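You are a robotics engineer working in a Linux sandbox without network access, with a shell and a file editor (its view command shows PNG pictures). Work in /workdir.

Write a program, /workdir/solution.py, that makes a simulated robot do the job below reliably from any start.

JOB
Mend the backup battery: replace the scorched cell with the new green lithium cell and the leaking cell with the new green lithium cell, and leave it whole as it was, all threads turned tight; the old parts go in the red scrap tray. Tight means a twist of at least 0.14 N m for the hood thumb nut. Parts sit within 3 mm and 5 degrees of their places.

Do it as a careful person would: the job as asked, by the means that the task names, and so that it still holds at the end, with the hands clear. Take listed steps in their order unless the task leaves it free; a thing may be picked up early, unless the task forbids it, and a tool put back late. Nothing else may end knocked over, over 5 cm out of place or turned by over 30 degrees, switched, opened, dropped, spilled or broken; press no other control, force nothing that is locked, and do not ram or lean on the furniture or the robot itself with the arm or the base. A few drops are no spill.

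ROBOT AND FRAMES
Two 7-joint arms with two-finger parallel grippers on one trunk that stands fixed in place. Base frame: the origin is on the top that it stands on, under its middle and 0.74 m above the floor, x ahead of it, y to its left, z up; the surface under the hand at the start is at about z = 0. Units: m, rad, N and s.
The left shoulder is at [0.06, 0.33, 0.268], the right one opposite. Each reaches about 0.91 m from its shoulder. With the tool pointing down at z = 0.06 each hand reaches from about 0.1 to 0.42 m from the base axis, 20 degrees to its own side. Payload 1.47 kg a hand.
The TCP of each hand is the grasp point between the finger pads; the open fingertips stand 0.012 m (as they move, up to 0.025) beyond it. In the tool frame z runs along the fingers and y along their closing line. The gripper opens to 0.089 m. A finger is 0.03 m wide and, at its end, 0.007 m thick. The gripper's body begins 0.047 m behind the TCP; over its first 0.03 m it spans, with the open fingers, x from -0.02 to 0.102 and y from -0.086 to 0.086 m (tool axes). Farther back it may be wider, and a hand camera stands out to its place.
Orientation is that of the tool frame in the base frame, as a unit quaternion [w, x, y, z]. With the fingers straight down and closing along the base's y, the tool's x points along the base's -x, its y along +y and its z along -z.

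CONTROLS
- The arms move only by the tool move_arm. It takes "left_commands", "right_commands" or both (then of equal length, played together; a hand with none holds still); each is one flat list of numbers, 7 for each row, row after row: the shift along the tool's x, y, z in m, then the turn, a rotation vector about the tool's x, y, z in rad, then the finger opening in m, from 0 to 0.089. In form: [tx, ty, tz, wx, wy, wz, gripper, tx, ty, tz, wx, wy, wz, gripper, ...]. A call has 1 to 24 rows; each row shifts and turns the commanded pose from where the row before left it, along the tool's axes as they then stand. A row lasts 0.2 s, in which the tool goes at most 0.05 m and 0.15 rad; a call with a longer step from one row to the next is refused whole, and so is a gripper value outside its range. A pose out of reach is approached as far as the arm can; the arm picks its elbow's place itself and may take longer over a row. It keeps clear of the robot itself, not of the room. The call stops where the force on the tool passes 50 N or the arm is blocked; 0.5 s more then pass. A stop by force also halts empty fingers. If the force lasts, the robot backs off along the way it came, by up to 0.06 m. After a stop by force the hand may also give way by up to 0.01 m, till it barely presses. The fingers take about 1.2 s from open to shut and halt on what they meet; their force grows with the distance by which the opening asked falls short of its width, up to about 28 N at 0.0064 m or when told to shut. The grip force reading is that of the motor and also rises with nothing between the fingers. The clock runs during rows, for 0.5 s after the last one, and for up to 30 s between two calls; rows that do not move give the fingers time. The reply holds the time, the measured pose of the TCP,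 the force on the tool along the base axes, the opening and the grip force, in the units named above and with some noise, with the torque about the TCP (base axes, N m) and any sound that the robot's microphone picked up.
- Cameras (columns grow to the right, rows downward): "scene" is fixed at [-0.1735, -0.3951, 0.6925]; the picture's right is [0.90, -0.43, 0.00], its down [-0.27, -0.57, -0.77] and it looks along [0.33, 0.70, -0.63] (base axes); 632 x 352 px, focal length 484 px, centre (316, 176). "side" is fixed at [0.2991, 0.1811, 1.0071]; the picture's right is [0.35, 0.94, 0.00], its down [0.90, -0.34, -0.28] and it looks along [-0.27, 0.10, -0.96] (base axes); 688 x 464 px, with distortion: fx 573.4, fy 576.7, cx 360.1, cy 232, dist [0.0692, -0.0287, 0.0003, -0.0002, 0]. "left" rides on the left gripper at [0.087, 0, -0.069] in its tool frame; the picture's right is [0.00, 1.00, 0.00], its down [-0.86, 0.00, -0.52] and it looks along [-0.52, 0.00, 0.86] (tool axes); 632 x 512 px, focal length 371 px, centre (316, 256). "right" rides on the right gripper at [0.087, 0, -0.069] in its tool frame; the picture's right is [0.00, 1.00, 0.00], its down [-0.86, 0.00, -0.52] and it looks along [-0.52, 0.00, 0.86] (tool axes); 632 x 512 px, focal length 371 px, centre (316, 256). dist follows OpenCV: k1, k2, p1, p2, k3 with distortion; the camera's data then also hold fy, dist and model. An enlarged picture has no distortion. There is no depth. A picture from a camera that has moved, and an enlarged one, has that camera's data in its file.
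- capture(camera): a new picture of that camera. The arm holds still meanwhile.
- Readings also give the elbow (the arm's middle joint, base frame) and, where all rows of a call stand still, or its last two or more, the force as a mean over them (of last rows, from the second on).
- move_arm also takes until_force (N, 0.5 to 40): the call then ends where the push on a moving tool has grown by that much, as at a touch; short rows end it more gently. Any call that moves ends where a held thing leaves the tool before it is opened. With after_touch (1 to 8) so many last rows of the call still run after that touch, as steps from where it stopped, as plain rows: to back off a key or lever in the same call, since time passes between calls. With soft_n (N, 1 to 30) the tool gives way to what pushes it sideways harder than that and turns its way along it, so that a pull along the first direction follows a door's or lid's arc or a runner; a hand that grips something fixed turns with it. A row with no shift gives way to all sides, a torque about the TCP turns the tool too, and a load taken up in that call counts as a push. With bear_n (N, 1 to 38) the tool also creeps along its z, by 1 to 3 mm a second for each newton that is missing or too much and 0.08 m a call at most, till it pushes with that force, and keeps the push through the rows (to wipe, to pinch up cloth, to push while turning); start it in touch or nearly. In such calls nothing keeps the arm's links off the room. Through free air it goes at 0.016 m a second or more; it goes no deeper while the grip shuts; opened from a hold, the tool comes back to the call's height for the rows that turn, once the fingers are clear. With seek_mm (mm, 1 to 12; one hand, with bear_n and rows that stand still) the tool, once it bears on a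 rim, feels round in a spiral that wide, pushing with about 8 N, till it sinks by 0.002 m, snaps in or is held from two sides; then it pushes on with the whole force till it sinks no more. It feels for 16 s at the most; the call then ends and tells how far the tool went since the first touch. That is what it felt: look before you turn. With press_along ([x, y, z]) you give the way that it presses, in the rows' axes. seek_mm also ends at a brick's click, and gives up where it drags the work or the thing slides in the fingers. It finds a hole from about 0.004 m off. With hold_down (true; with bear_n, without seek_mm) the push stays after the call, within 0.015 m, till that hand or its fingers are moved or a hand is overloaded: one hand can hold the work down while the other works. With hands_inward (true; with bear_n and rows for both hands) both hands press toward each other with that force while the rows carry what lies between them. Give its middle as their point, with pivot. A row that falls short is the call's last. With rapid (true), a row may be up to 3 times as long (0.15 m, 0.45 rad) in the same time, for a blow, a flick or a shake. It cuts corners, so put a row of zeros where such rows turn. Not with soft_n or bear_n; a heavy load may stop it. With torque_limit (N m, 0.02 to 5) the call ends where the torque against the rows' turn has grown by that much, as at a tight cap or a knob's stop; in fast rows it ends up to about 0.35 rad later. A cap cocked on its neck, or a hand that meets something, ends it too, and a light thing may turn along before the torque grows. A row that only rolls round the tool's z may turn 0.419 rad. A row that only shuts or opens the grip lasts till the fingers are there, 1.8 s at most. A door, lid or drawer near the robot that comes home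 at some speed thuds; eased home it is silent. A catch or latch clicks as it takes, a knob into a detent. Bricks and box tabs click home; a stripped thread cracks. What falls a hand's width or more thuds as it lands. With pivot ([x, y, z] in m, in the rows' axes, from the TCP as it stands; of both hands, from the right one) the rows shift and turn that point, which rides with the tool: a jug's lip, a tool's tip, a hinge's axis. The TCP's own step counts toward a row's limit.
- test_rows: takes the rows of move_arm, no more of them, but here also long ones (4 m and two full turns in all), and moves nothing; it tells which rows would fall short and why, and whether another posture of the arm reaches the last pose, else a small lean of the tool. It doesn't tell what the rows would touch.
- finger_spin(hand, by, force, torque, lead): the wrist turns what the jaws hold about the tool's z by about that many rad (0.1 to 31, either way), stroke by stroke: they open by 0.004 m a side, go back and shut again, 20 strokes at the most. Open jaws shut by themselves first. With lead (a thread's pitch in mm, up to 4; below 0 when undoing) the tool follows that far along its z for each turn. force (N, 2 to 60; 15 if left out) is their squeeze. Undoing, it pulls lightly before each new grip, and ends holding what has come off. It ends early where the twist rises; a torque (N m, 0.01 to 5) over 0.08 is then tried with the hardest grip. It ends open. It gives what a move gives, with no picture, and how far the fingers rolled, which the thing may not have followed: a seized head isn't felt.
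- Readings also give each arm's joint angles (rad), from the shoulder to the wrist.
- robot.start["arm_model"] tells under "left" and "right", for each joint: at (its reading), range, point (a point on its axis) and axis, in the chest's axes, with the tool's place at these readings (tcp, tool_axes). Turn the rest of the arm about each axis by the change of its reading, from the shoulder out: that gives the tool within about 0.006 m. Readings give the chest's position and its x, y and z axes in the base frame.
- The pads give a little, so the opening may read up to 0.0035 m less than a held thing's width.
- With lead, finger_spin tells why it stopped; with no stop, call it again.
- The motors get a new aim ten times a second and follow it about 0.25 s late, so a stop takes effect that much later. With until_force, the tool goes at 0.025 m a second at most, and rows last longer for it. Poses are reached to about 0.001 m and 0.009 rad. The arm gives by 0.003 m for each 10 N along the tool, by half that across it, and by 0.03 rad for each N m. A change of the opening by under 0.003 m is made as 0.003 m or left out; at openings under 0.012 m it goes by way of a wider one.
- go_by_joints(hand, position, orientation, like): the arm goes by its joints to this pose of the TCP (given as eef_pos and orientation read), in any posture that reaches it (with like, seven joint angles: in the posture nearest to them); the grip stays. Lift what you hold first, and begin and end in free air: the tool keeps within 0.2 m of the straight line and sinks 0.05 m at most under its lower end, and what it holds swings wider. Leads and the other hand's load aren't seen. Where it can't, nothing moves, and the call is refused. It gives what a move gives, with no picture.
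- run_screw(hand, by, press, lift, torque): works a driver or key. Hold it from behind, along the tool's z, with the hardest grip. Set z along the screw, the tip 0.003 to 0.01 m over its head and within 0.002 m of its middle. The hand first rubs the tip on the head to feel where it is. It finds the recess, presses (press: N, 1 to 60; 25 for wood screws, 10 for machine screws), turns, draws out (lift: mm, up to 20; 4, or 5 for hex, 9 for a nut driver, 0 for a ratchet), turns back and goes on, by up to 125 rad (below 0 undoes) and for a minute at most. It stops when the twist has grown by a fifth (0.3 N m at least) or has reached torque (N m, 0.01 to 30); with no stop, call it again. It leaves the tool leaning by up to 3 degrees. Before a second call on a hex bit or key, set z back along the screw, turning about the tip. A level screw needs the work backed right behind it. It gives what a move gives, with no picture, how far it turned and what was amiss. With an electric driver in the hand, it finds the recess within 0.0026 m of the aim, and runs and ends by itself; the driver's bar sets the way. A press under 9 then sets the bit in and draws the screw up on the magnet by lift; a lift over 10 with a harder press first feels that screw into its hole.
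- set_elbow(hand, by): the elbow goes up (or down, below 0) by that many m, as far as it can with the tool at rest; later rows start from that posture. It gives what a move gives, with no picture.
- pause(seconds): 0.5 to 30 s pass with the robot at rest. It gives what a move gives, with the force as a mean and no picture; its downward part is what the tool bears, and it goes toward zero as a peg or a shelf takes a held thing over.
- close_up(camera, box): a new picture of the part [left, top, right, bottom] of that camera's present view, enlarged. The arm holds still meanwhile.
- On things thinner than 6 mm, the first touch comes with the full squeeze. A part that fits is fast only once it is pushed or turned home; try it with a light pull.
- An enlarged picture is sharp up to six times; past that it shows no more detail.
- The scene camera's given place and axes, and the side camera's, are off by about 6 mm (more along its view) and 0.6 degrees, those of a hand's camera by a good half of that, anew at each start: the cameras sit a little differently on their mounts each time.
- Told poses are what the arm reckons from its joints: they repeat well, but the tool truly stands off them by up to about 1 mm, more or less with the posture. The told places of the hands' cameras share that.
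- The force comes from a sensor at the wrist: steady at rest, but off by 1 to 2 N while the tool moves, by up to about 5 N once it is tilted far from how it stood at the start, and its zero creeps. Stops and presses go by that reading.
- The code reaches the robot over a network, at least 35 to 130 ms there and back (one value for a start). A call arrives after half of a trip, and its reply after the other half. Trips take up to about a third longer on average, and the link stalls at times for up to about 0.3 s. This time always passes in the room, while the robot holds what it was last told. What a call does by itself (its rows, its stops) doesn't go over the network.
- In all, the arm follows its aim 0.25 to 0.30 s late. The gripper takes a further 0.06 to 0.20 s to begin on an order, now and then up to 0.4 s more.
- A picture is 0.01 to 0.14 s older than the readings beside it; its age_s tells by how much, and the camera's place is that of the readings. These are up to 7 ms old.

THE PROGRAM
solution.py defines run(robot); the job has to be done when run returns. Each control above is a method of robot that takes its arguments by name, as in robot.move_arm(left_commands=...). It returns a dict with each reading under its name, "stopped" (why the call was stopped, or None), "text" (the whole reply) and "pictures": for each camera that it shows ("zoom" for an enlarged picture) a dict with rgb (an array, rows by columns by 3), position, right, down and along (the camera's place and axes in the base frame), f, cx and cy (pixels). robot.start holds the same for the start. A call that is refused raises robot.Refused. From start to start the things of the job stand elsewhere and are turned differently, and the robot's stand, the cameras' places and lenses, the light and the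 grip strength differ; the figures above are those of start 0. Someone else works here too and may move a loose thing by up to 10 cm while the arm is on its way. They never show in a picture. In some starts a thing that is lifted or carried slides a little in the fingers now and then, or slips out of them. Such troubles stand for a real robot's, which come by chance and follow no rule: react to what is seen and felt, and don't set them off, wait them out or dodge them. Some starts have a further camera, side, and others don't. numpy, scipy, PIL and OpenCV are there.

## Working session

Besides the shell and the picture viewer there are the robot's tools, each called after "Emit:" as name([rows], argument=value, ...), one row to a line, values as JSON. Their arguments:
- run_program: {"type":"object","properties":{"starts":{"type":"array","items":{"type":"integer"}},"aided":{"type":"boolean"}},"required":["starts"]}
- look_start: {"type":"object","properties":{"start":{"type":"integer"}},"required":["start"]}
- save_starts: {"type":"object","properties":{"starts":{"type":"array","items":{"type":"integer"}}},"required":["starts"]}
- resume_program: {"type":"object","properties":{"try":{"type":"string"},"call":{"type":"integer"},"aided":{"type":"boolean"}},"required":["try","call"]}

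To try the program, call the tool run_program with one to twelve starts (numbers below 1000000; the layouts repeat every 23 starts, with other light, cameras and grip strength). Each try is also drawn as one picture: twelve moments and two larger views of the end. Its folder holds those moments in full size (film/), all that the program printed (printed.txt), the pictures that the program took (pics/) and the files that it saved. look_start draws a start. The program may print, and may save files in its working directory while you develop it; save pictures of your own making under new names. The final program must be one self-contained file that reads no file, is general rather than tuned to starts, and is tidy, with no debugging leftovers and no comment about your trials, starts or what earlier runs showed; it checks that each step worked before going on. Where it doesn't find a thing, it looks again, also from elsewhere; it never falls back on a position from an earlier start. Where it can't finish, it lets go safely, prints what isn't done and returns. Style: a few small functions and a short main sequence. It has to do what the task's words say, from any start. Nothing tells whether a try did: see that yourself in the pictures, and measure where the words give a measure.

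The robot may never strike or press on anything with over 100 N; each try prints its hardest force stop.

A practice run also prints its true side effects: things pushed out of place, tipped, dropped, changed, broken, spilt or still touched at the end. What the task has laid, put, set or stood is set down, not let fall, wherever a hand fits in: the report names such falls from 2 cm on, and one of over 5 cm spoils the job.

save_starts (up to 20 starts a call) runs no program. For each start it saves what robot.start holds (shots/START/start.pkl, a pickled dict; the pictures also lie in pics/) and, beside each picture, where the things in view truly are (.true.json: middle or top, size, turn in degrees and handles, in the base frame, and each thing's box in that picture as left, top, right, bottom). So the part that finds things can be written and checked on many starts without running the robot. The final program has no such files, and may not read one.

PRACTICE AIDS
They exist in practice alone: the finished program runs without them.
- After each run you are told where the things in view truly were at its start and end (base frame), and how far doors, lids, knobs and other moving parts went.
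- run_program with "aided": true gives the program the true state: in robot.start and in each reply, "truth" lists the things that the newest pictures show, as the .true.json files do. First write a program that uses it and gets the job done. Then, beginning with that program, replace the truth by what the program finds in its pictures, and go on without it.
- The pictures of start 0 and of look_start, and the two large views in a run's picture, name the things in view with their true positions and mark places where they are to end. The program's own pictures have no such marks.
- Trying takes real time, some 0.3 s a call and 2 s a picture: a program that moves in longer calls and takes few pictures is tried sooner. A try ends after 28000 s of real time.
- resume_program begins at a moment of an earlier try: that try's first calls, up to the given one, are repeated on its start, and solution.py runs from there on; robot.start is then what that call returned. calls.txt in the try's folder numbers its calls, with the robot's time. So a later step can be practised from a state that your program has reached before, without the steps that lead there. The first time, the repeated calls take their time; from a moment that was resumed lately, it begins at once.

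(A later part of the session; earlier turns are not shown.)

View /tmp/a.png

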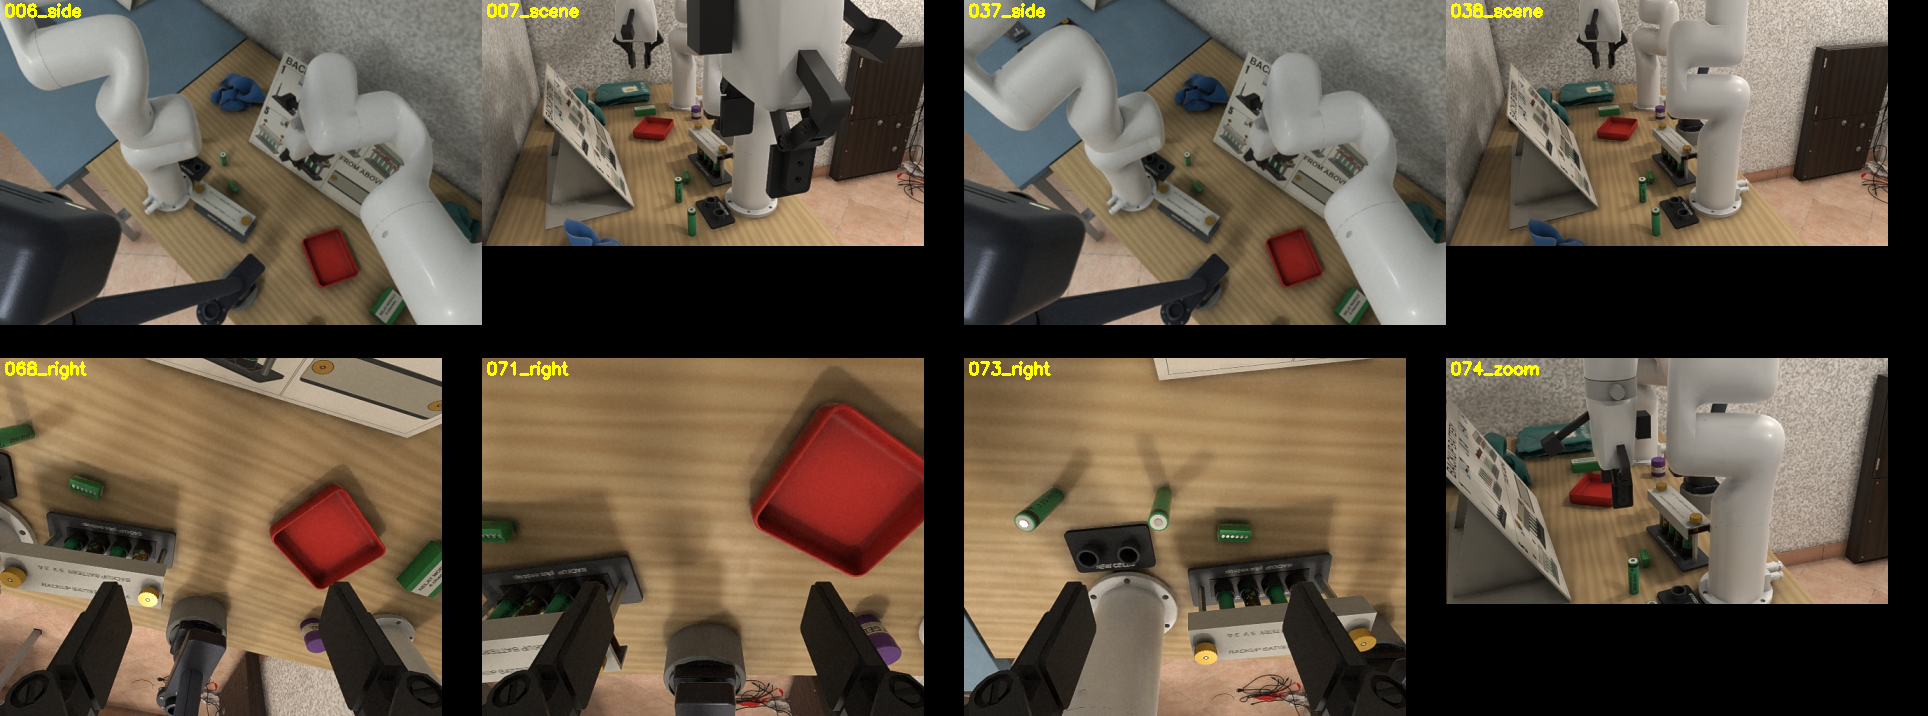

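```bash
cd /workdir; ls; ls dev runs shots/0 shots/0/pics; cat dev/ex.py; cat dev/pp.sh; cat /tmp/list.py; cat solution.py
```

```text
dev
pics
runs
shots
solution.py
start0
dev:
__pycache__
ex.py
mont.py
pp.sh

runs:
003_start0
004_start0
005_start10
006_start10
007_start10
008_start10
009_start10
010_start10
011_start10
012_start10
013_start10
014_start10
015_start10
016_start10
017_start21
017_start9

shots/0:
pics
start.pkl

shots/0/pics:
000_left.json
000_left.png
000_left.true.json
000_right.json
000_right.png
000_right.true.json
000_scene.json
000_scene.png
000_scene.true.json
000_side.json
000_side.png
000_side.true.json
import numpy as np, time, os, sys, pickle
_log=open("log.txt","w")
import builtins
def print(*a,**k): builtins.print(*a,file=_log,flush=True)
from scipy.spatial.transform import Rotation as Rot
def quatR(q): return Rot.from_quat([q[1],q[2],q[3],q[0]]).as_matrix()
def Rquat(R):
    q=Rot.from_matrix(R).as_quat(); return [float(q[3]),float(q[0]),float(q[1]),float(q[2])]
def down(yaw,tilt=0.0):
    "yaw: direction (deg) in which the camera looks, i.e. of tool -x; tilt: lean of the fingers forward"
    R0=np.array([[-1,0,0],[0,1,0],[0,0,-1.]])
    return Rot.from_euler('z',yaw,degrees=True).as_matrix()@R0@Rot.from_euler('y',-tilt,degrees=True).as_matrix()
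class X:
    def __init__(s,robot):
        s.r=robot; s.last=robot.start; s.grip={h:min(0.089,round(robot.start[h+'_gripper_width'],3)) for h in('left','right')}
    def pose(s,h): return np.array(s.last[h+'_eef_pos']),quatR(s.last[h+'_orientation'])
    def rows(s,h,p,R,g,step=0.045,astep=0.14):
        p0,R0=s.pose(h)
        if R is None: R=R0
        w=Rot.from_matrix(R0.T@R).as_rotvec(); d=np.array(p)-p0
        n=max(1,int(np.ceil(max(np.linalg.norm(d)/step,np.linalg.norm(w)/astep))))
        out=[];Rk=R0
        for k in range(n):
            out.append([*(Rk.T@d/n),*(w/n),g]); Rk=Rk@Rot.from_rotvec(w/n).as_matrix()
        return out
    def show(s,h,tag=''):
        r=s.last
        print(tag,h,'t',r['time_s'],'p',r[h+'_eef_pos'],'q',r[h+'_orientation'],'F',r[h+'_contact_force'],'T',r[h+'_ft_torque'],'w',r[h+'_gripper_width'],r[h+'_finger_force'],'J',r[h+'_joint angles'],'STOP' if r['stopped'] else '',r['stopped'] or '',flush=True)
        known=('time_s','left_','right_','chest')
        for l in r['text'].split('\n'):
            if l and not l.startswith(known): print('     |',l)
    def go(s,h,p,R=None,g=None,step=0.045,**kw):
        if g is not None: s.grip[h]=g
        rows=s.rows(h,p,R,s.grip[h],step)
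        for i in range(0,len(rows),24):
            s.last=s.r.move_arm(**{h+'_commands':[float(v) for row in rows[i:i+24] for v in row]},**kw)
            if s.last['stopped']: break
        s.show(h,'go')
        return s.last
    def fingers(s,h,g):
        s.grip[h]=g
        s.last=s.r.move_arm(**{h+'_commands':[0,0,0,0,0,0,g]}); s.show(h,'grip')
    def call(s,name,h,**kw):
        s.last=getattr(s.r,name)(**kw); s.show(h,name); return s.last

def rotm(a,q):
    K=np.array([[0,-a[2],a[1]],[a[2],0,-a[0]],[-a[1],a[0],0]]); return np.eye(3)+np.sin(q)*K+(1-np.cos(q))*K@K
class Kin:
    def __init__(s,start,h):
        m=start['arm_model'][h]; s.c=np.array(start['chest position'])
        s.at=np.array(m['at']); s.rng=np.array(m['range']); s.pt=np.array(m['point'])+s.c; s.ax=np.array(m['axis']); s.ax/=np.linalg.norm(s.ax,axis=1)[:,None]
        s.tcp=np.array(m['tcp'])+s.c; s.R=Rot.from_matrix(np.array(m['tool_axes']).T).as_matrix()
    def fk(s,q):
        R=np.eye(3);t=np.zeros(3);P=[];A=[]
        for i in range(7):
            P.append(R@s.pt[i]+t);A.append(R@s.ax[i])
            Ri=rotm(s.ax[i],q[i]-s.at[i]); t=t+R@(s.pt[i]-Ri@s.pt[i]); R=R@Ri
        return R@s.tcp+t,R@s.R,np.array(P),np.array(A)
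    def ik(s,p,R,q,it=60):
        q=np.array(q,float)
        for _ in range(it):
            pp,RR,P,A=s.fk(q)
            e=np.r_[p-pp,0.3*Rot.from_matrix(R@RR.T).as_rotvec()]
            if np.abs(e).max()<1e-5: return q
            J=np.vstack([np.cross(A,pp-P).T,0.3*A.T])
            d=J.T@np.linalg.solve(J@J.T+1e-4*np.eye(6),e)
            q=np.clip(q+d*min(1,0.4/np.abs(d).max()),s.rng[:,0],s.rng[:,1])
        return None
def things(robot,name):
    r=robot.capture(camera='side'); 
    return [t for t in r['truth'] if name in t['name']]
def tr(r,*names):
    for t in r.get('truth',[]):
        if any(n in t['name'] for n in names): print('   T',t['name'],t.get('centre'),t.get('yaw'),t.get('tilt'),t.get('foot_top_z'))
def fine(x,h,p,R,n=3):
    p=np.array(p)
    x.go(h,p,R)
    for i in range(n):
        p0,R0=x.pose(h); e=p-p0; w=Rot.from_matrix(R0.T@R).as_rotvec()
        if np.abs(e).max()<0.00025 and np.abs(w).max()<0.003: break
        x.last=x.r.move_arm(**{h+'_commands':[float(v) for v in [*(R0.T@e*0.8),*(w*0.8),x.grip[h]]]})
    x.show(h,'fine%d'%i)
def lower(x,h,d,f=3,**kw):
    n=min(24,int(np.ceil(d/0.002)))
    x.last=x.r.move_arm(**{h+'_commands':[0,0,d/n,0,0,0,x.grip[h]]*n},until_force=f,**kw); x.show(h,'LOWER'); return x.last
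def rise(x,h,d):
    n=min(24,int(np.ceil(d/0.01)))
    x.last=x.r.move_arm(**{h+'_commands':[0,0,-d/n,0,0,0,x.grip[h]]*n}); x.show(h,'rise'); return x.last
#!/bin/bash
R=${1:-$(ls -d /workdir/runs/* | tail -1)}
grep -v "joints allow\|| stopped" $R/log.txt | sed 's/ J \[[^]]*\]//; s/; the commanded pose.*//; s/the force on the tool changed by as much as was asked/touch/' | cut -c1-260
import pickle,json,glob
for s in range(23):
    d=pickle.load(open(f'shots/{s}/start.pkl','rb'))
    th={}
    print('==',s,'L',d['left_eef_pos'],d['left_orientation'],'R',d['right_eef_pos'],d['right_orientation'],d['chest position'],list(d['pictures']))
    for f in glob.glob(f'shots/{s}/pics/*.true.json'):
        for t in json.load(open(f))['things']:
            if 'centre' in t: th[(t['name'],tuple(t['centre']))]=t
    for k in sorted(th):
        t=th[k]
        if k[0] in('red contact board','grey battery hood'):continue
        print('   ',k[0],t['centre'],t.get('size'),t.get('yaw'),t.get('tilt') or '')
import sys,os
sys.path.insert(0,'/workdir/dev')
from ex import *
def run(robot):
    x=X(robot); H='right'
    b=[t for t in robot.start['truth'] if 'base' in t['name']][0]
    c=np.array(b['centre'][:2]); a=np.radians(b['yaw']); u=np.array([np.cos(a),np.sin(a)])
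    x.go(H,[0.33,-0.1,0.37],down(-30))
    x.go('left',[0.33,0.55,0.38],down(-20))
    def test(h,poses,g):
        p0,R0=x.pose(h); rows=[]
        for p,R in poses:
            rows+=[*(R0.T@(np.array(p)-p0)),*Rot.from_matrix(R0.T@R).as_rotvec(),g]; p0,R0=np.array(p),R
        t=robot.test_rows(**{h+'_commands':[float(v) for v in rows]})['text']
        return 'ok' if 'every row' in t else ('A' if 'another posture of the arm reaches' in t else 'N')+('b' if "robot's body" in t else 'o' if 'other arm' in t else 'j')
    x.go(H,[0.27,0.05,0.3],down(-110),0.03)
    for park in ([0.25,0.72,0.38],[0.0,0.74,0.38]):
        x.go('left',park,down(0))
        robot.capture(camera='side'); robot.capture(camera='scene')
        for name,s,z in (('nutA',-0.074,0.121),('nutB',0.074,0.121),('scor',-0.015,0.078),('leak',0.045,0.078),('mid',0,0.098)):
            p=c+s*u; out=[]
            for yaw in (range(-260,41,30) if 'nut' in name else (b['yaw'],b['yaw']+180)):
                out.append('%d:%s'%(yaw,test(H,[([0.27,0.05,0.25],down((yaw-110)/2)),([0.25,0.08,0.22],down(yaw)),([*p,0.2],down(yaw)),([*p,z],down(yaw))],0.03)))
            print(park,name,p.round(3),' '.join(out))
    for p,yaw in (([0.27,0.05,0.25],-160),([0.22,0.0,0.15],-180),([0.25,0.3,0.2],-180)):
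        x.go(H,p,down(yaw),0.089); robot.capture(camera=H)
    robot.close_up(camera='scene',box=[150,50,480,300])
```

```bash
cd /workdir; python /tmp/list.py | head -150
```

```text
== 0 L [0.3168, 0.4458, 0.2639] [0.0, -0.002, 1.0, -0.001] R [0.3156, 0.0538, 0.3711] [0.001, -0.002, 1.0, -0.002] [0.0001, 0.0001, 0.2682] ['scene', 'right', 'left', 'side']
    backup battery base [0.161, 0.168, 0.054] [0.176, 0.064, 0.107] -100.0 
    battery leaflet [0.428, 0.209, 0.133] [0.42, 0.193, 0.265] -91.0 
    blue cloth [0.43, 0.525, 0.022] None None 
    green lithium cell [0.131, 0.492, 0.033] [0.018, 0.018, 0.065] -34.0 
    green lithium cell [0.207, 0.379, 0.033] [0.018, 0.018, 0.065] 14.0 
    hood thumb nut [0.148, 0.095, 0.1] [0.022, 0.022, 0.013] -100.0 
    hood thumb nut [0.174, 0.241, 0.1] [0.022, 0.022, 0.013] -100.0 
    new cell holder [0.225, 0.473, 0.01] [0.1, 0.06, 0.02] -83.0 
    red scrap tray [0.232, -0.02, 0.014] [0.11, 0.13, 0.028] -94.0 
    relay box [0.228, -0.198, 0.013] [0.052, 0.078, 0.026] -90.0 
    six pole terminal [0.188, 0.302, 0.011] [0.034, 0.015, 0.022] -92.0 
    teal t-shirt [0.479, -0.183, 0.035] None None 
== 1 L [0.4546, 0.4767, 0.344] [0.0, 0.0, 1.0, 0.0] R [0.3894, -0.0403, 0.3239] [0.0, 0.0, 1.0, 0.0] [-0.0, 0.0001, 0.268] ['scene', 'right', 'left', 'side']
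    backup battery base [0.28, 0.077, 0.054] [0.176, 0.064, 0.107] -66.0 
    battery leaflet [0.493, 0.104, 0.133] [0.42, 0.193, 0.265] -89.0 
    blue cloth [0.431, 0.425, 0.022] None None 
    green lithium cell [0.182, 0.297, 0.039] [0.018, 0.018, 0.065] -64.0 
    green lithium cell [0.235, 0.388, 0.033] [0.018, 0.018, 0.065] -23.0 
    green lithium cell [0.261, 0.118, 0.043] [0.018, 0.018, 0.065] -66.0 
    green lithium cell [0.286, 0.064, 0.043] [0.018, 0.018, 0.065] -66.0 
    hood thumb nut [0.249, 0.145, 0.1] [0.022, 0.022, 0.013] -66.0 
    hood thumb nut [0.31, 0.01, 0.1] [0.022, 0.022, 0.013] -66.0 
    leaking cell [0.298, 0.036, 0.043] [0.018, 0.018, 0.065] -66.0 
    red scrap tray [0.264, -0.127, 0.014] [0.11, 0.13, 0.028] -83.0 
    relay box [0.228, -0.298, 0.013] [0.052, 0.078, 0.026] -90.0 
    scorched cell [0.274, 0.091, 0.043] [0.018, 0.018, 0.065] -66.0 
    teal t-shirt [0.479, -0.283, 0.035] None None 
== 2 L [0.3331, 0.5083, 0.3478] [0.0, 0.0, 1.0, 0.0] R [0.3881, 0.0543, 0.2732] [0.001, 0.0, 1.0, -0.001] [0.0002, -0.0001, 0.2681] ['scene', 'right', 'left', 'side']
    backup battery base [0.13, 0.164, 0.054] [0.176, 0.064, 0.107] -124.0 
    battery leaflet [0.429, 0.158, 0.133] [0.42, 0.193, 0.265] -97.0 
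    blue cloth [0.43, 0.525, 0.022] None None 
    green lithium cell [0.122, 0.152, 0.043] [0.018, 0.018, 0.065] -124.0 
    green lithium cell [0.156, 0.201, 0.043] [0.018, 0.018, 0.065] -124.0 
    green lithium cell [0.235, 0.429, 0.033] [0.018, 0.018, 0.065] 74.0 
    green lithium cell [0.25, 0.497, 0.033] [0.018, 0.018, 0.065] 134.0 
    hood thumb nut [0.089, 0.103, 0.1] [0.022, 0.022, 0.013] -124.0 
    hood thumb nut [0.172, 0.225, 0.1] [0.022, 0.022, 0.013] -124.0 
    leaking cell [0.105, 0.127, 0.043] [0.018, 0.018, 0.065] -124.0 
    new cell holder [0.166, 0.405, 0.01] [0.1, 0.06, 0.02] -68.0 
    red scrap tray [0.193, -0.03, 0.014] [0.11, 0.13, 0.028] -80.0 
    scorched cell [0.139, 0.176, 0.043] [0.018, 0.018, 0.065] -124.0 
    teal t-shirt [0.479, -0.183, 0.035] None None 
== 3 L [0.3747, 0.5178, 0.3067] [0.0, 0.0, 1.0, 0.0] R [0.3899, 0.0371, 0.3064] [0.0, -0.001, 1.0, 0.0] [0.0001, 0.0001, 0.2681] ['scene', 'right', 'left', 'side']
    backup battery base [0.317, 0.258, 0.054] [0.176, 0.064, 0.107] -94.0 
    battery leaflet [0.48, 0.21, 0.133] [0.42, 0.193, 0.265] -89.0 
    blue cloth [0.43, 0.525, 0.022] None None 
    green lithium cell [0.186, 0.469, 0.039] [0.018, 0.018, 0.065] -100.0 
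    green lithium cell [0.234, 0.374, 0.033] [0.018, 0.018, 0.065] -132.0 
    green lithium cell [0.316, 0.243, 0.043] [0.018, 0.018, 0.065] -94.0 
    green lithium cell [0.321, 0.303, 0.043] [0.018, 0.018, 0.065] -94.0 
    hood thumb nut [0.312, 0.184, 0.1] [0.022, 0.022, 0.013] -94.0 
    hood thumb nut [0.323, 0.332, 0.1] [0.022, 0.022, 0.013] -94.0 
    leaking cell [0.314, 0.213, 0.043] [0.018, 0.018, 0.065] -94.0 
    red scrap tray [0.247, 0.013, 0.014] [0.11, 0.13, 0.028] -52.0 
    scorched cell [0.319, 0.273, 0.043] [0.018, 0.018, 0.065] -94.0 
    teal t-shirt [0.479, -0.183, 0.035] None None 
== 4 L [0.3533, 0.3857, 0.3459] [0.0, 0.0, 1.0, 0.001] R [0.3875, 0.0533, 0.3189] [0.0, -0.001, 1.0, 0.0] [-0.0, 0.0, 0.268] ['scene', 'right', 'left', 'side']
    backup battery base [0.302, 0.164, 0.054] [0.176, 0.064, 0.107] -113.0 
    battery leaflet [0.504, 0.09, 0.133] [0.42, 0.193, 0.265] -88.0 
    blue cloth [0.43, 0.425, 0.022] None None 
    green lithium cell [0.179, 0.318, 0.039] [0.018, 0.018, 0.065] -107.0 
    green lithium cell [0.235, 0.285, 0.033] [0.018, 0.018, 0.065] -89.0 
    green lithium cell [0.296, 0.15, 0.043] [0.018, 0.018, 0.065] -113.0 
    green lithium cell [0.319, 0.206, 0.043] [0.018, 0.018, 0.065] -113.0 
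    hood thumb nut [0.273, 0.096, 0.1] [0.022, 0.022, 0.013] -113.0 
    hood thumb nut [0.33, 0.232, 0.1] [0.022, 0.022, 0.013] -113.0 
    leaking cell [0.284, 0.122, 0.043] [0.018, 0.018, 0.065] -113.0 
    red scrap tray [0.217, -0.063, 0.014] [0.11, 0.13, 0.028] -168.0 
    scorched cell [0.308, 0.178, 0.043] [0.018, 0.018, 0.065] -113.0 
    six pole terminal [0.188, 0.202, 0.011] [0.034, 0.015, 0.022] -92.0 
== 5 L [0.3621, 0.47, 0.3518] [0.0, 0.0, 1.0, 0.0] R [0.389, 0.0415, 0.3003] [0.0, 0.0, 1.0, 0.0] [0.0001, 0.0001, 0.2681] ['scene', 'right', 'left', 'side']
    backup battery base [0.145, 0.067, 0.054] [0.176, 0.064, 0.107] -86.0 
    battery leaflet [0.415, 0.077, 0.133] [0.42, 0.193, 0.265] -99.0 
    blue cloth [0.431, 0.425, 0.022] None None 
    green lithium cell [0.221, 0.272, 0.033] [0.018, 0.018, 0.065] 22.0 
    green lithium cell [0.271, 0.304, 0.009] [0.018, 0.018, 0.065] -97.0 90
    hood thumb nut [0.14, 0.141, 0.1] [0.022, 0.022, 0.013] -86.0 
    hood thumb nut [0.15, -0.006, 0.1] [0.022, 0.022, 0.013] -86.0 
    leaking cell [0.148, 0.022, 0.043] [0.018, 0.018, 0.065] -86.0 
    new cell holder [0.198, 0.361, 0.01] [0.1, 0.06, 0.02] -87.0 
    red scrap tray [0.16, -0.132, 0.014] [0.11, 0.13, 0.028] -79.0 
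    scorched cell [0.144, 0.082, 0.043] [0.018, 0.018, 0.065] -86.0 
    six pole terminal [0.188, 0.202, 0.011] [0.034, 0.015, 0.022] -92.0 
    teal t-shirt [0.479, -0.283, 0.035] None None 
== 6 L [0.3233, 0.4248, 0.3584] [0.0, -0.001, 1.0, 0.0] R [0.4626, 0.0096, 0.3563] [0.001, -0.002, 1.0, -0.002] [0.0001, -0.0001, 0.2681] ['scene', 'right', 'left', 'side']
    backup battery base [0.259, 0.248, 0.054] [0.176, 0.064, 0.107] -92.0 
    battery leaflet [0.482, 0.2, 0.133] [0.42, 0.193, 0.265] -96.0 
    blue cloth [0.43, 0.525, 0.022] None None 
    green lithium cell [0.119, 0.514, 0.009] [0.018, 0.018, 0.065] 68.0 90
    green lithium cell [0.227, 0.385, 0.033] [0.018, 0.018, 0.065] -119.0 
    green lithium cell [0.259, 0.233, 0.043] [0.018, 0.018, 0.065] -92.0 
    green lithium cell [0.261, 0.293, 0.043] [0.018, 0.018, 0.065] -92.0 
    hood thumb nut [0.257, 0.174, 0.1] [0.022, 0.022, 0.013] -92.0 
    hood thumb nut [0.262, 0.322, 0.1] [0.022, 0.022, 0.013] -92.0 
    leaking cell [0.258, 0.203, 0.043] [0.018, 0.018, 0.065] -92.0 
    new cell holder [0.169, 0.439, 0.01] [0.1, 0.06, 0.02] -107.0 
    scorched cell [0.26, 0.263, 0.043] [0.018, 0.018, 0.065] -92.0 
    teal t-shirt [0.479, -0.183, 0.035] None None 
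== 7 L [0.3933, 0.4605, 0.2795] [0.0, 0.0, 1.0, -0.001] R [0.4616, 0.033, 0.3038] [0.0, 0.0, 1.0, 0.0] [0.0, 0.0, 0.268] ['scene', 'right', 'left', 'side']
    backup battery base [0.313, 0.306, 0.054] [0.176, 0.064, 0.107] -95.0 
    battery leaflet [0.5, 0.192, 0.133] [0.42, 0.193, 0.265] -94.0 
    blue cloth [0.43, 0.525, 0.022] None None 
    green lithium cell [0.139, 0.492, 0.033] [0.018, 0.018, 0.065] 23.0 
    green lithium cell [0.259, 0.429, 0.009] [0.018, 0.018, 0.065] 127.0 90
    green lithium cell [0.312, 0.291, 0.043] [0.018, 0.018, 0.065] -95.0 
    green lithium cell [0.316, 0.351, 0.043] [0.018, 0.018, 0.065] -95.0 
    hood thumb nut [0.307, 0.232, 0.1] [0.022, 0.022, 0.013] -95.0 
    hood thumb nut [0.319, 0.38, 0.1] [0.022, 0.022, 0.013] -95.0 
    new cell holder [0.198, 0.42, 0.01] [0.1, 0.06, 0.02] -92.0 
    red scrap tray [0.247, 0.032, 0.014] [0.11, 0.13, 0.028] 161.0 
    scorched cell [0.314, 0.321, 0.043] [0.018, 0.018, 0.065] -95.0 
    teal t-shirt [0.479, -0.183, 0.035] None None 
== 8 L [0.3862, 0.4561, 0.3206] [0.0, -0.001, 1.0, 0.0] R [0.4999, 0.0461, 0.2698] [0.0, -0.001, 1.0, 0.0] [0.0, -0.0, 0.2678] ['scene', 'right', 'left', 'side']
    backup battery base [0.286, 0.42, 0.054] [0.176, 0.064, 0.107] -79.0 
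    battery leaflet [0.474, 0.155, 0.133] [0.42, 0.193, 0.265] -85.0 
    blue cloth [0.43, 0.525, 0.022] None None 
    green lithium cell [0.153, 0.492, 0.033] [0.018, 0.018, 0.065] 146.0 
    green lithium cell [0.181, 0.372, 0.039] [0.018, 0.018, 0.065] -134.0 
    green lithium cell [0.277, 0.464, 0.043] [0.018, 0.018, 0.065] -79.0 
    green lithium cell [0.289, 0.405, 0.043] [0.018, 0.018, 0.065] -79.0 
    hood thumb nut [0.272, 0.493, 0.1] [0.022, 0.022, 0.013] -79.0 
    hood thumb nut [0.301, 0.347, 0.1] [0.022, 0.022, 0.013] -79.0 
    leaking cell [0.295, 0.376, 0.043] [0.018, 0.018, 0.065] -79.0 
    new cell holder [0.181, 0.419, 0.01] [0.1, 0.06, 0.02] -89.0 
    scorched cell [0.283, 0.435, 0.043] [0.018, 0.018, 0.065] -79.0 
    teal t-shirt [0.479, -0.183, 0.035] None None 
== 9 L [0.3849, 0.5118, 0.3089] [0.0, -0.001, 1.0, 0.0] R [0.4613, 0.0344, 0.2629] [0.0, -0.001, 1.0, 0.001] [0.0001, -0.0001, 0.2679] ['scene', 'right', 'left', 'side']
    backup battery base [0.083, 0.149, 0.054] [0.176, 0.064, 0.107] -106.0 
    battery leaflet [0.5, 0.107, 0.133] [0.42, 0.193, 0.265] -94.0 
    blue cloth [0.43, 0.475, 0.022] None None 
    green lithium cell [0.079, 0.135, 0.043] [0.018, 0.018, 0.065] -106.0 
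    green lithium cell [0.095, 0.193, 0.043] [0.018, 0.018, 0.065] -106.0 
    green lithium cell [0.189, 0.41, 0.039] [0.018, 0.018, 0.065] -130.0 
    green lithium cell [0.235, 0.35, 0.033] [0.018, 0.018, 0.065] 143.0 
    hood thumb nut [0.063, 0.078, 0.1] [0.022, 0.022, 0.013] -106.0 
    hood thumb nut [0.103, 0.221, 0.1] [0.022, 0.022, 0.013] -106.0 
    leaking cell [0.071, 0.106, 0.043] [0.018, 0.018, 0.065] -106.0 
    new cell holder [0.167, 0.4, 0.01] [0.1, 0.06, 0.02] -81.0 
    red scrap tray [0.268, -0.038, 0.014] [0.11, 0.13, 0.028] -112.0 
    scorched cell [0.087, 0.164, 0.043] [0.018, 0.018, 0.065] -106.0 
    teal t-shirt [0.479, -0.233, 0.035] None None 
== 10 L [0.4172, 0.4835, 0.3121] [0.0, 0.0, 1.0, 0.0] R [0.3907, 0.0268, 0.3675] [0.0, 0.0, 1.0, 0.0] [0.0001, -0.0, 0.268] ['scene', 'right', 'left', 'side']
    backup battery base [0.278, 0.198, 0.054] [0.176, 0.064, 0.107] -88.0 
    battery leaflet [0.491, 0.161, 0.133] [0.42, 0.193, 0.265] -98.0 
    blue cloth [0.43, 0.525, 0.022] None None 
    green lithium cell [0.183, 0.368, 0.033] [0.018, 0.018, 0.065] 21.0 
    green lithium cell [0.232, 0.414, 0.033] [0.018, 0.018, 0.065] 15.0 
    green lithium cell [0.276, 0.243, 0.043] [0.018, 0.018, 0.065] -88.0 
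    green lithium cell [0.279, 0.183, 0.043] [0.018, 0.018, 0.065] -88.0 
```

```bash
cd /workdir; python /tmp/list.py | tail -n +151 | grep -v "cloth\|t-shirt\|0.043\]"
```

```text
    hood thumb nut [0.275, 0.272, 0.1] [0.022, 0.022, 0.013] -88.0 
    hood thumb nut [0.281, 0.124, 0.1] [0.022, 0.022, 0.013] -88.0 
    new cell holder [0.166, 0.469, 0.01] [0.1, 0.06, 0.02] -98.0 
== 11 L [0.4037, 0.5103, 0.3491] [0.0, 0.0, 1.0, 0.0] R [0.3887, 0.0441, 0.2789] [0.0, -0.001, 1.0, 0.0] [-0.0001, -0.0, 0.2681] ['scene', 'right', 'left', 'side']
    backup battery base [0.191, 0.165, 0.054] [0.176, 0.064, 0.107] -95.0 
    battery leaflet [0.472, 0.161, 0.133] [0.42, 0.193, 0.265] -104.0 
    green lithium cell [0.181, 0.496, 0.033] [0.018, 0.018, 0.065] -46.0 
    green lithium cell [0.206, 0.443, 0.039] [0.018, 0.018, 0.065] -56.0 
    hood thumb nut [0.184, 0.092, 0.1] [0.022, 0.022, 0.013] -95.0 
    hood thumb nut [0.198, 0.239, 0.1] [0.022, 0.022, 0.013] -95.0 
    new cell holder [0.21, 0.395, 0.01] [0.1, 0.06, 0.02] -72.0 
    red scrap tray [0.196, -0.011, 0.014] [0.11, 0.13, 0.028] -103.0 
    relay box [0.228, -0.198, 0.013] [0.052, 0.078, 0.026] -90.0 
    six pole terminal [0.188, 0.302, 0.011] [0.034, 0.015, 0.022] -92.0 
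== 12 L [0.3956, 0.4305, 0.365] [0.001, 0.0, 1.0, 0.0] R [0.39, 0.0307, 0.3535] [0.001, -0.001, 1.0, -0.001] [0.0, 0.0, 0.2679] ['scene', 'right', 'left', 'side']
    backup battery base [0.271, 0.179, 0.054] [0.176, 0.064, 0.107] -110.0 
    battery leaflet [0.51, 0.18, 0.133] [0.42, 0.193, 0.265] -90.0 
    green lithium cell [0.158, 0.46, 0.039] [0.018, 0.018, 0.065] 12.0 
    green lithium cell [0.237, 0.467, 0.033] [0.018, 0.018, 0.065] -37.0 
    hood thumb nut [0.246, 0.11, 0.1] [0.022, 0.022, 0.013] -110.0 
    hood thumb nut [0.297, 0.249, 0.1] [0.022, 0.022, 0.013] -110.0 
    new cell holder [0.175, 0.425, 0.01] [0.1, 0.06, 0.02] -102.0 
    red scrap tray [0.224, -0.002, 0.014] [0.11, 0.13, 0.028] -98.0 
== 13 L [0.186, 0.7104, 0.3604] [0.0, 0.0, 1.0, 0.0] R [0.3883, 0.0503, 0.2906] [0.0, -0.001, 1.0, 0.001] [-0.0001, -0.0001, 0.2682] ['scene', 'right', 'left', 'side']
    backup battery base [0.272, 0.181, 0.054] [0.176, 0.064, 0.107] -53.0 
    battery leaflet [0.491, 0.188, 0.133] [0.42, 0.193, 0.265] -92.0 
    green lithium cell [0.145, 0.495, 0.033] [0.018, 0.018, 0.065] 104.0 
    green lithium cell [0.224, 0.42, 0.033] [0.018, 0.018, 0.065] 68.0 
    hood thumb nut [0.227, 0.24, 0.1] [0.022, 0.022, 0.013] -53.0 
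    hood thumb nut [0.316, 0.121, 0.1] [0.022, 0.022, 0.013] -53.0 
    red scrap tray [0.189, -0.031, 0.014] [0.11, 0.13, 0.028] -112.0 
    relay box [0.228, -0.198, 0.013] [0.052, 0.078, 0.026] -90.0 
    six pole terminal [0.188, 0.302, 0.011] [0.034, 0.015, 0.022] -92.0 
== 14 L [0.3187, 0.4228, 0.3727] [0.001, 0.0, 1.0, 0.0] R [0.4627, 0.0085, 0.3225] [0.0, 0.0, 1.0, 0.0] [0.0001, -0.0001, 0.268] ['scene', 'right', 'left', 'side']
    backup battery base [0.222, 0.178, 0.054] [0.176, 0.064, 0.107] -64.0 
    battery leaflet [0.467, 0.191, 0.133] [0.42, 0.193, 0.265] -90.0 
    green lithium cell [0.153, 0.415, 0.039] [0.018, 0.018, 0.065] 163.0 
    green lithium cell [0.238, 0.422, 0.033] [0.018, 0.018, 0.065] -40.0 
    hood thumb nut [0.189, 0.245, 0.1] [0.022, 0.022, 0.013] -64.0 
    hood thumb nut [0.255, 0.112, 0.1] [0.022, 0.022, 0.013] -64.0 
    new cell holder [0.177, 0.408, 0.01] [0.1, 0.06, 0.02] -85.0 
== 15 L [0.4282, 0.4494, 0.3192] [0.001, -0.001, 1.0, 0.0] R [0.5006, -0.0333, 0.2971] [0.0, 0.0, 1.0, 0.0] [-0.0, -0.0001, 0.268] ['scene', 'right', 'left', 'side']
    backup battery base [0.281, 0.09, 0.054] [0.176, 0.064, 0.107] -72.0 
    battery leaflet [0.478, 0.089, 0.133] [0.42, 0.193, 0.265] -95.0 
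    green lithium cell [0.15, 0.251, 0.009] [0.018, 0.018, 0.065] -79.0 90
    green lithium cell [0.25, 0.392, 0.009] [0.018, 0.018, 0.065] 165.0 90
    hood thumb nut [0.258, 0.161, 0.1] [0.022, 0.022, 0.013] -72.0 
    hood thumb nut [0.304, 0.02, 0.1] [0.022, 0.022, 0.013] -72.0 
    new cell holder [0.216, 0.309, 0.01] [0.1, 0.06, 0.02] -96.0 
    red scrap tray [0.236, -0.091, 0.014] [0.11, 0.13, 0.028] -93.0 
== 16 L [0.4062, 0.4282, 0.3199] [0.0, -0.001, 1.0, 0.0] R [0.4544, 0.085, 0.292] [-0.001, 0.0, 1.0, 0.0] [0.0001, -0.0002, 0.2681] ['scene', 'right', 'left', 'side']
    backup battery base [0.301, 0.161, 0.054] [0.176, 0.064, 0.107] -86.0 
    battery leaflet [0.521, 0.102, 0.133] [0.42, 0.193, 0.265] -89.0 
    green lithium cell [0.171, 0.361, 0.039] [0.018, 0.018, 0.065] -110.0 
    green lithium cell [0.243, 0.435, 0.009] [0.018, 0.018, 0.065] 116.0 90
    hood thumb nut [0.296, 0.235, 0.1] [0.022, 0.022, 0.013] -86.0 
    hood thumb nut [0.305, 0.087, 0.1] [0.022, 0.022, 0.013] -86.0 
    new cell holder [0.181, 0.402, 0.01] [0.1, 0.06, 0.02] -64.0 
    red scrap tray [0.161, 0.002, 0.014] [0.11, 0.13, 0.028] -173.0 
    six pole terminal [0.188, 0.252, 0.011] [0.034, 0.015, 0.022] -92.0 
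== 17 L [0.4177, 0.4591, 0.36] [-0.002, 0.001, 1.0, 0.0] R [0.4619, 0.0359, 0.2673] [0.0, 0.001, 1.0, -0.001] [0.0001, 0.0001, 0.2681] ['scene', 'right', 'left', 'side']
    backup battery base [0.288, 0.159, 0.054] [0.176, 0.064, 0.107] -91.0 
    battery leaflet [0.438, 0.059, 0.133] [0.42, 0.193, 0.265] -90.0 
    green lithium cell [0.192, 0.228, 0.009] [0.018, 0.018, 0.065] 118.0 90
    green lithium cell [0.241, 0.288, 0.009] [0.018, 0.018, 0.065] 16.0 90
    hood thumb nut [0.287, 0.085, 0.1] [0.022, 0.022, 0.013] -91.0 
    hood thumb nut [0.289, 0.233, 0.1] [0.022, 0.022, 0.013] -91.0 
    new cell holder [0.209, 0.365, 0.01] [0.1, 0.06, 0.02] -74.0 
    red scrap tray [0.135, -0.041, 0.014] [0.11, 0.13, 0.028] 4.0 
    six pole terminal [0.192, 0.194, 0.011] [0.034, 0.015, 0.022] -95.0 
== 18 L [0.3652, 0.3892, 0.3528] [0.0, 0.0, 1.0, 0.0] R [0.3835, 0.0783, 0.3075] [0.0, -0.001, 1.0, 0.0] [-0.0, 0.0001, 0.2682] ['scene', 'right', 'left', 'side']
    backup battery base [0.111, 0.163, 0.054] [0.176, 0.064, 0.107] -114.0 
    battery leaflet [0.464, 0.165, 0.133] [0.42, 0.193, 0.265] -94.0 
    green lithium cell [0.111, 0.462, 0.009] [0.018, 0.018, 0.065] 85.0 90
    green lithium cell [0.236, 0.473, 0.033] [0.018, 0.018, 0.065] 112.0 
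    hood thumb nut [0.081, 0.095, 0.1] [0.022, 0.022, 0.013] -114.0 
    hood thumb nut [0.141, 0.231, 0.1] [0.022, 0.022, 0.013] -114.0 
    red scrap tray [0.203, -0.029, 0.014] [0.11, 0.13, 0.028] -93.0 
== 19 L [0.4066, 0.431, 0.3664] [0.0, 0.0, 1.0, 0.0] R [0.4626, 0.0071, 0.263] [0.001, -0.001, 1.0, 0.0] [0.0001, 0.0001, 0.2679] ['scene', 'right', 'left', 'side']
    backup battery base [0.253, 0.174, 0.054] [0.176, 0.064, 0.107] -130.0 
    battery leaflet [0.471, 0.156, 0.133] [0.42, 0.193, 0.265] -89.0 
    green lithium cell [0.154, 0.515, 0.009] [0.018, 0.018, 0.065] 9.0 90
    green lithium cell [0.206, 0.369, 0.033] [0.018, 0.018, 0.065] -16.0 
    hood thumb nut [0.205, 0.118, 0.1] [0.022, 0.022, 0.013] -130.0 
    hood thumb nut [0.301, 0.231, 0.1] [0.022, 0.022, 0.013] -130.0 
    red scrap tray [0.166, -0.03, 0.014] [0.11, 0.13, 0.028] -78.0 
== 20 L [0.3514, 0.5317, 0.2854] [0.0, 0.0, 1.0, 0.0] R [0.3872, 0.0601, 0.3384] [0.0, 0.0, 1.0, 0.0] [0.0001, -0.0, 0.268] ['scene', 'right', 'left', 'side']
    backup battery base [0.143, 0.078, 0.054] [0.176, 0.064, 0.107] -75.0 
    battery leaflet [0.449, 0.075, 0.133] [0.42, 0.193, 0.265] -95.0 
    green lithium cell [0.161, 0.286, 0.039] [0.018, 0.018, 0.065] -3.0 
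    green lithium cell [0.237, 0.385, 0.033] [0.018, 0.018, 0.065] -30.0 
    hood thumb nut [0.124, 0.149, 0.1] [0.022, 0.022, 0.013] -75.0 
    hood thumb nut [0.162, 0.006, 0.1] [0.022, 0.022, 0.013] -75.0 
    new cell holder [0.174, 0.337, 0.01] [0.1, 0.06, 0.02] -78.0 
    six pole terminal [0.188, 0.202, 0.011] [0.034, 0.015, 0.022] -92.0 
== 21 L [0.3966, 0.4787, 0.2702] [0.0, -0.001, 1.0, 0.0] R [0.3893, 0.0471, 0.2979] [0.0, 0.0, 1.0, 0.0] [0.0001, 0.0001, 0.268] ['scene', 'right', 'left', 'side']
    backup battery base [0.111, 0.162, 0.054] [0.176, 0.064, 0.107] -81.0 
    battery leaflet [0.448, 0.078, 0.133] [0.42, 0.193, 0.265] -85.0 
    green lithium cell [0.226, 0.397, 0.033] [0.018, 0.018, 0.065] 171.0 
    green lithium cell [0.227, 0.279, 0.033] [0.018, 0.018, 0.065] 66.0 
    hood thumb nut [0.1, 0.235, 0.1] [0.022, 0.022, 0.013] -81.0 
    hood thumb nut [0.122, 0.089, 0.1] [0.022, 0.022, 0.013] -81.0 
    red scrap tray [0.221, -0.12, 0.014] [0.11, 0.13, 0.028] -28.0 
    six pole terminal [0.188, 0.202, 0.011] [0.034, 0.015, 0.022] -92.0 
== 22 L [0.4634, 0.4558, 0.3165] [0.001, 0.001, 1.0, 0.0] R [0.5399, -0.0043, 0.2777] [0.0, -0.001, 1.0, 0.0] [-0.0, 0.0001, 0.268] ['scene', 'right', 'left', 'side']
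    backup battery base [0.278, 0.083, 0.054] [0.176, 0.064, 0.107] -82.0 
    battery leaflet [0.448, 0.048, 0.133] [0.42, 0.193, 0.265] -90.0 
    green lithium cell [0.13, 0.259, 0.009] [0.018, 0.018, 0.065] -84.0 90
    green lithium cell [0.261, 0.347, 0.009] [0.018, 0.018, 0.065] -91.0 90
    hood thumb nut [0.268, 0.157, 0.1] [0.022, 0.022, 0.013] -82.0 
    hood thumb nut [0.288, 0.01, 0.1] [0.022, 0.022, 0.013] -82.0 
    new cell holder [0.198, 0.304, 0.01] [0.1, 0.06, 0.02] -91.0 
```

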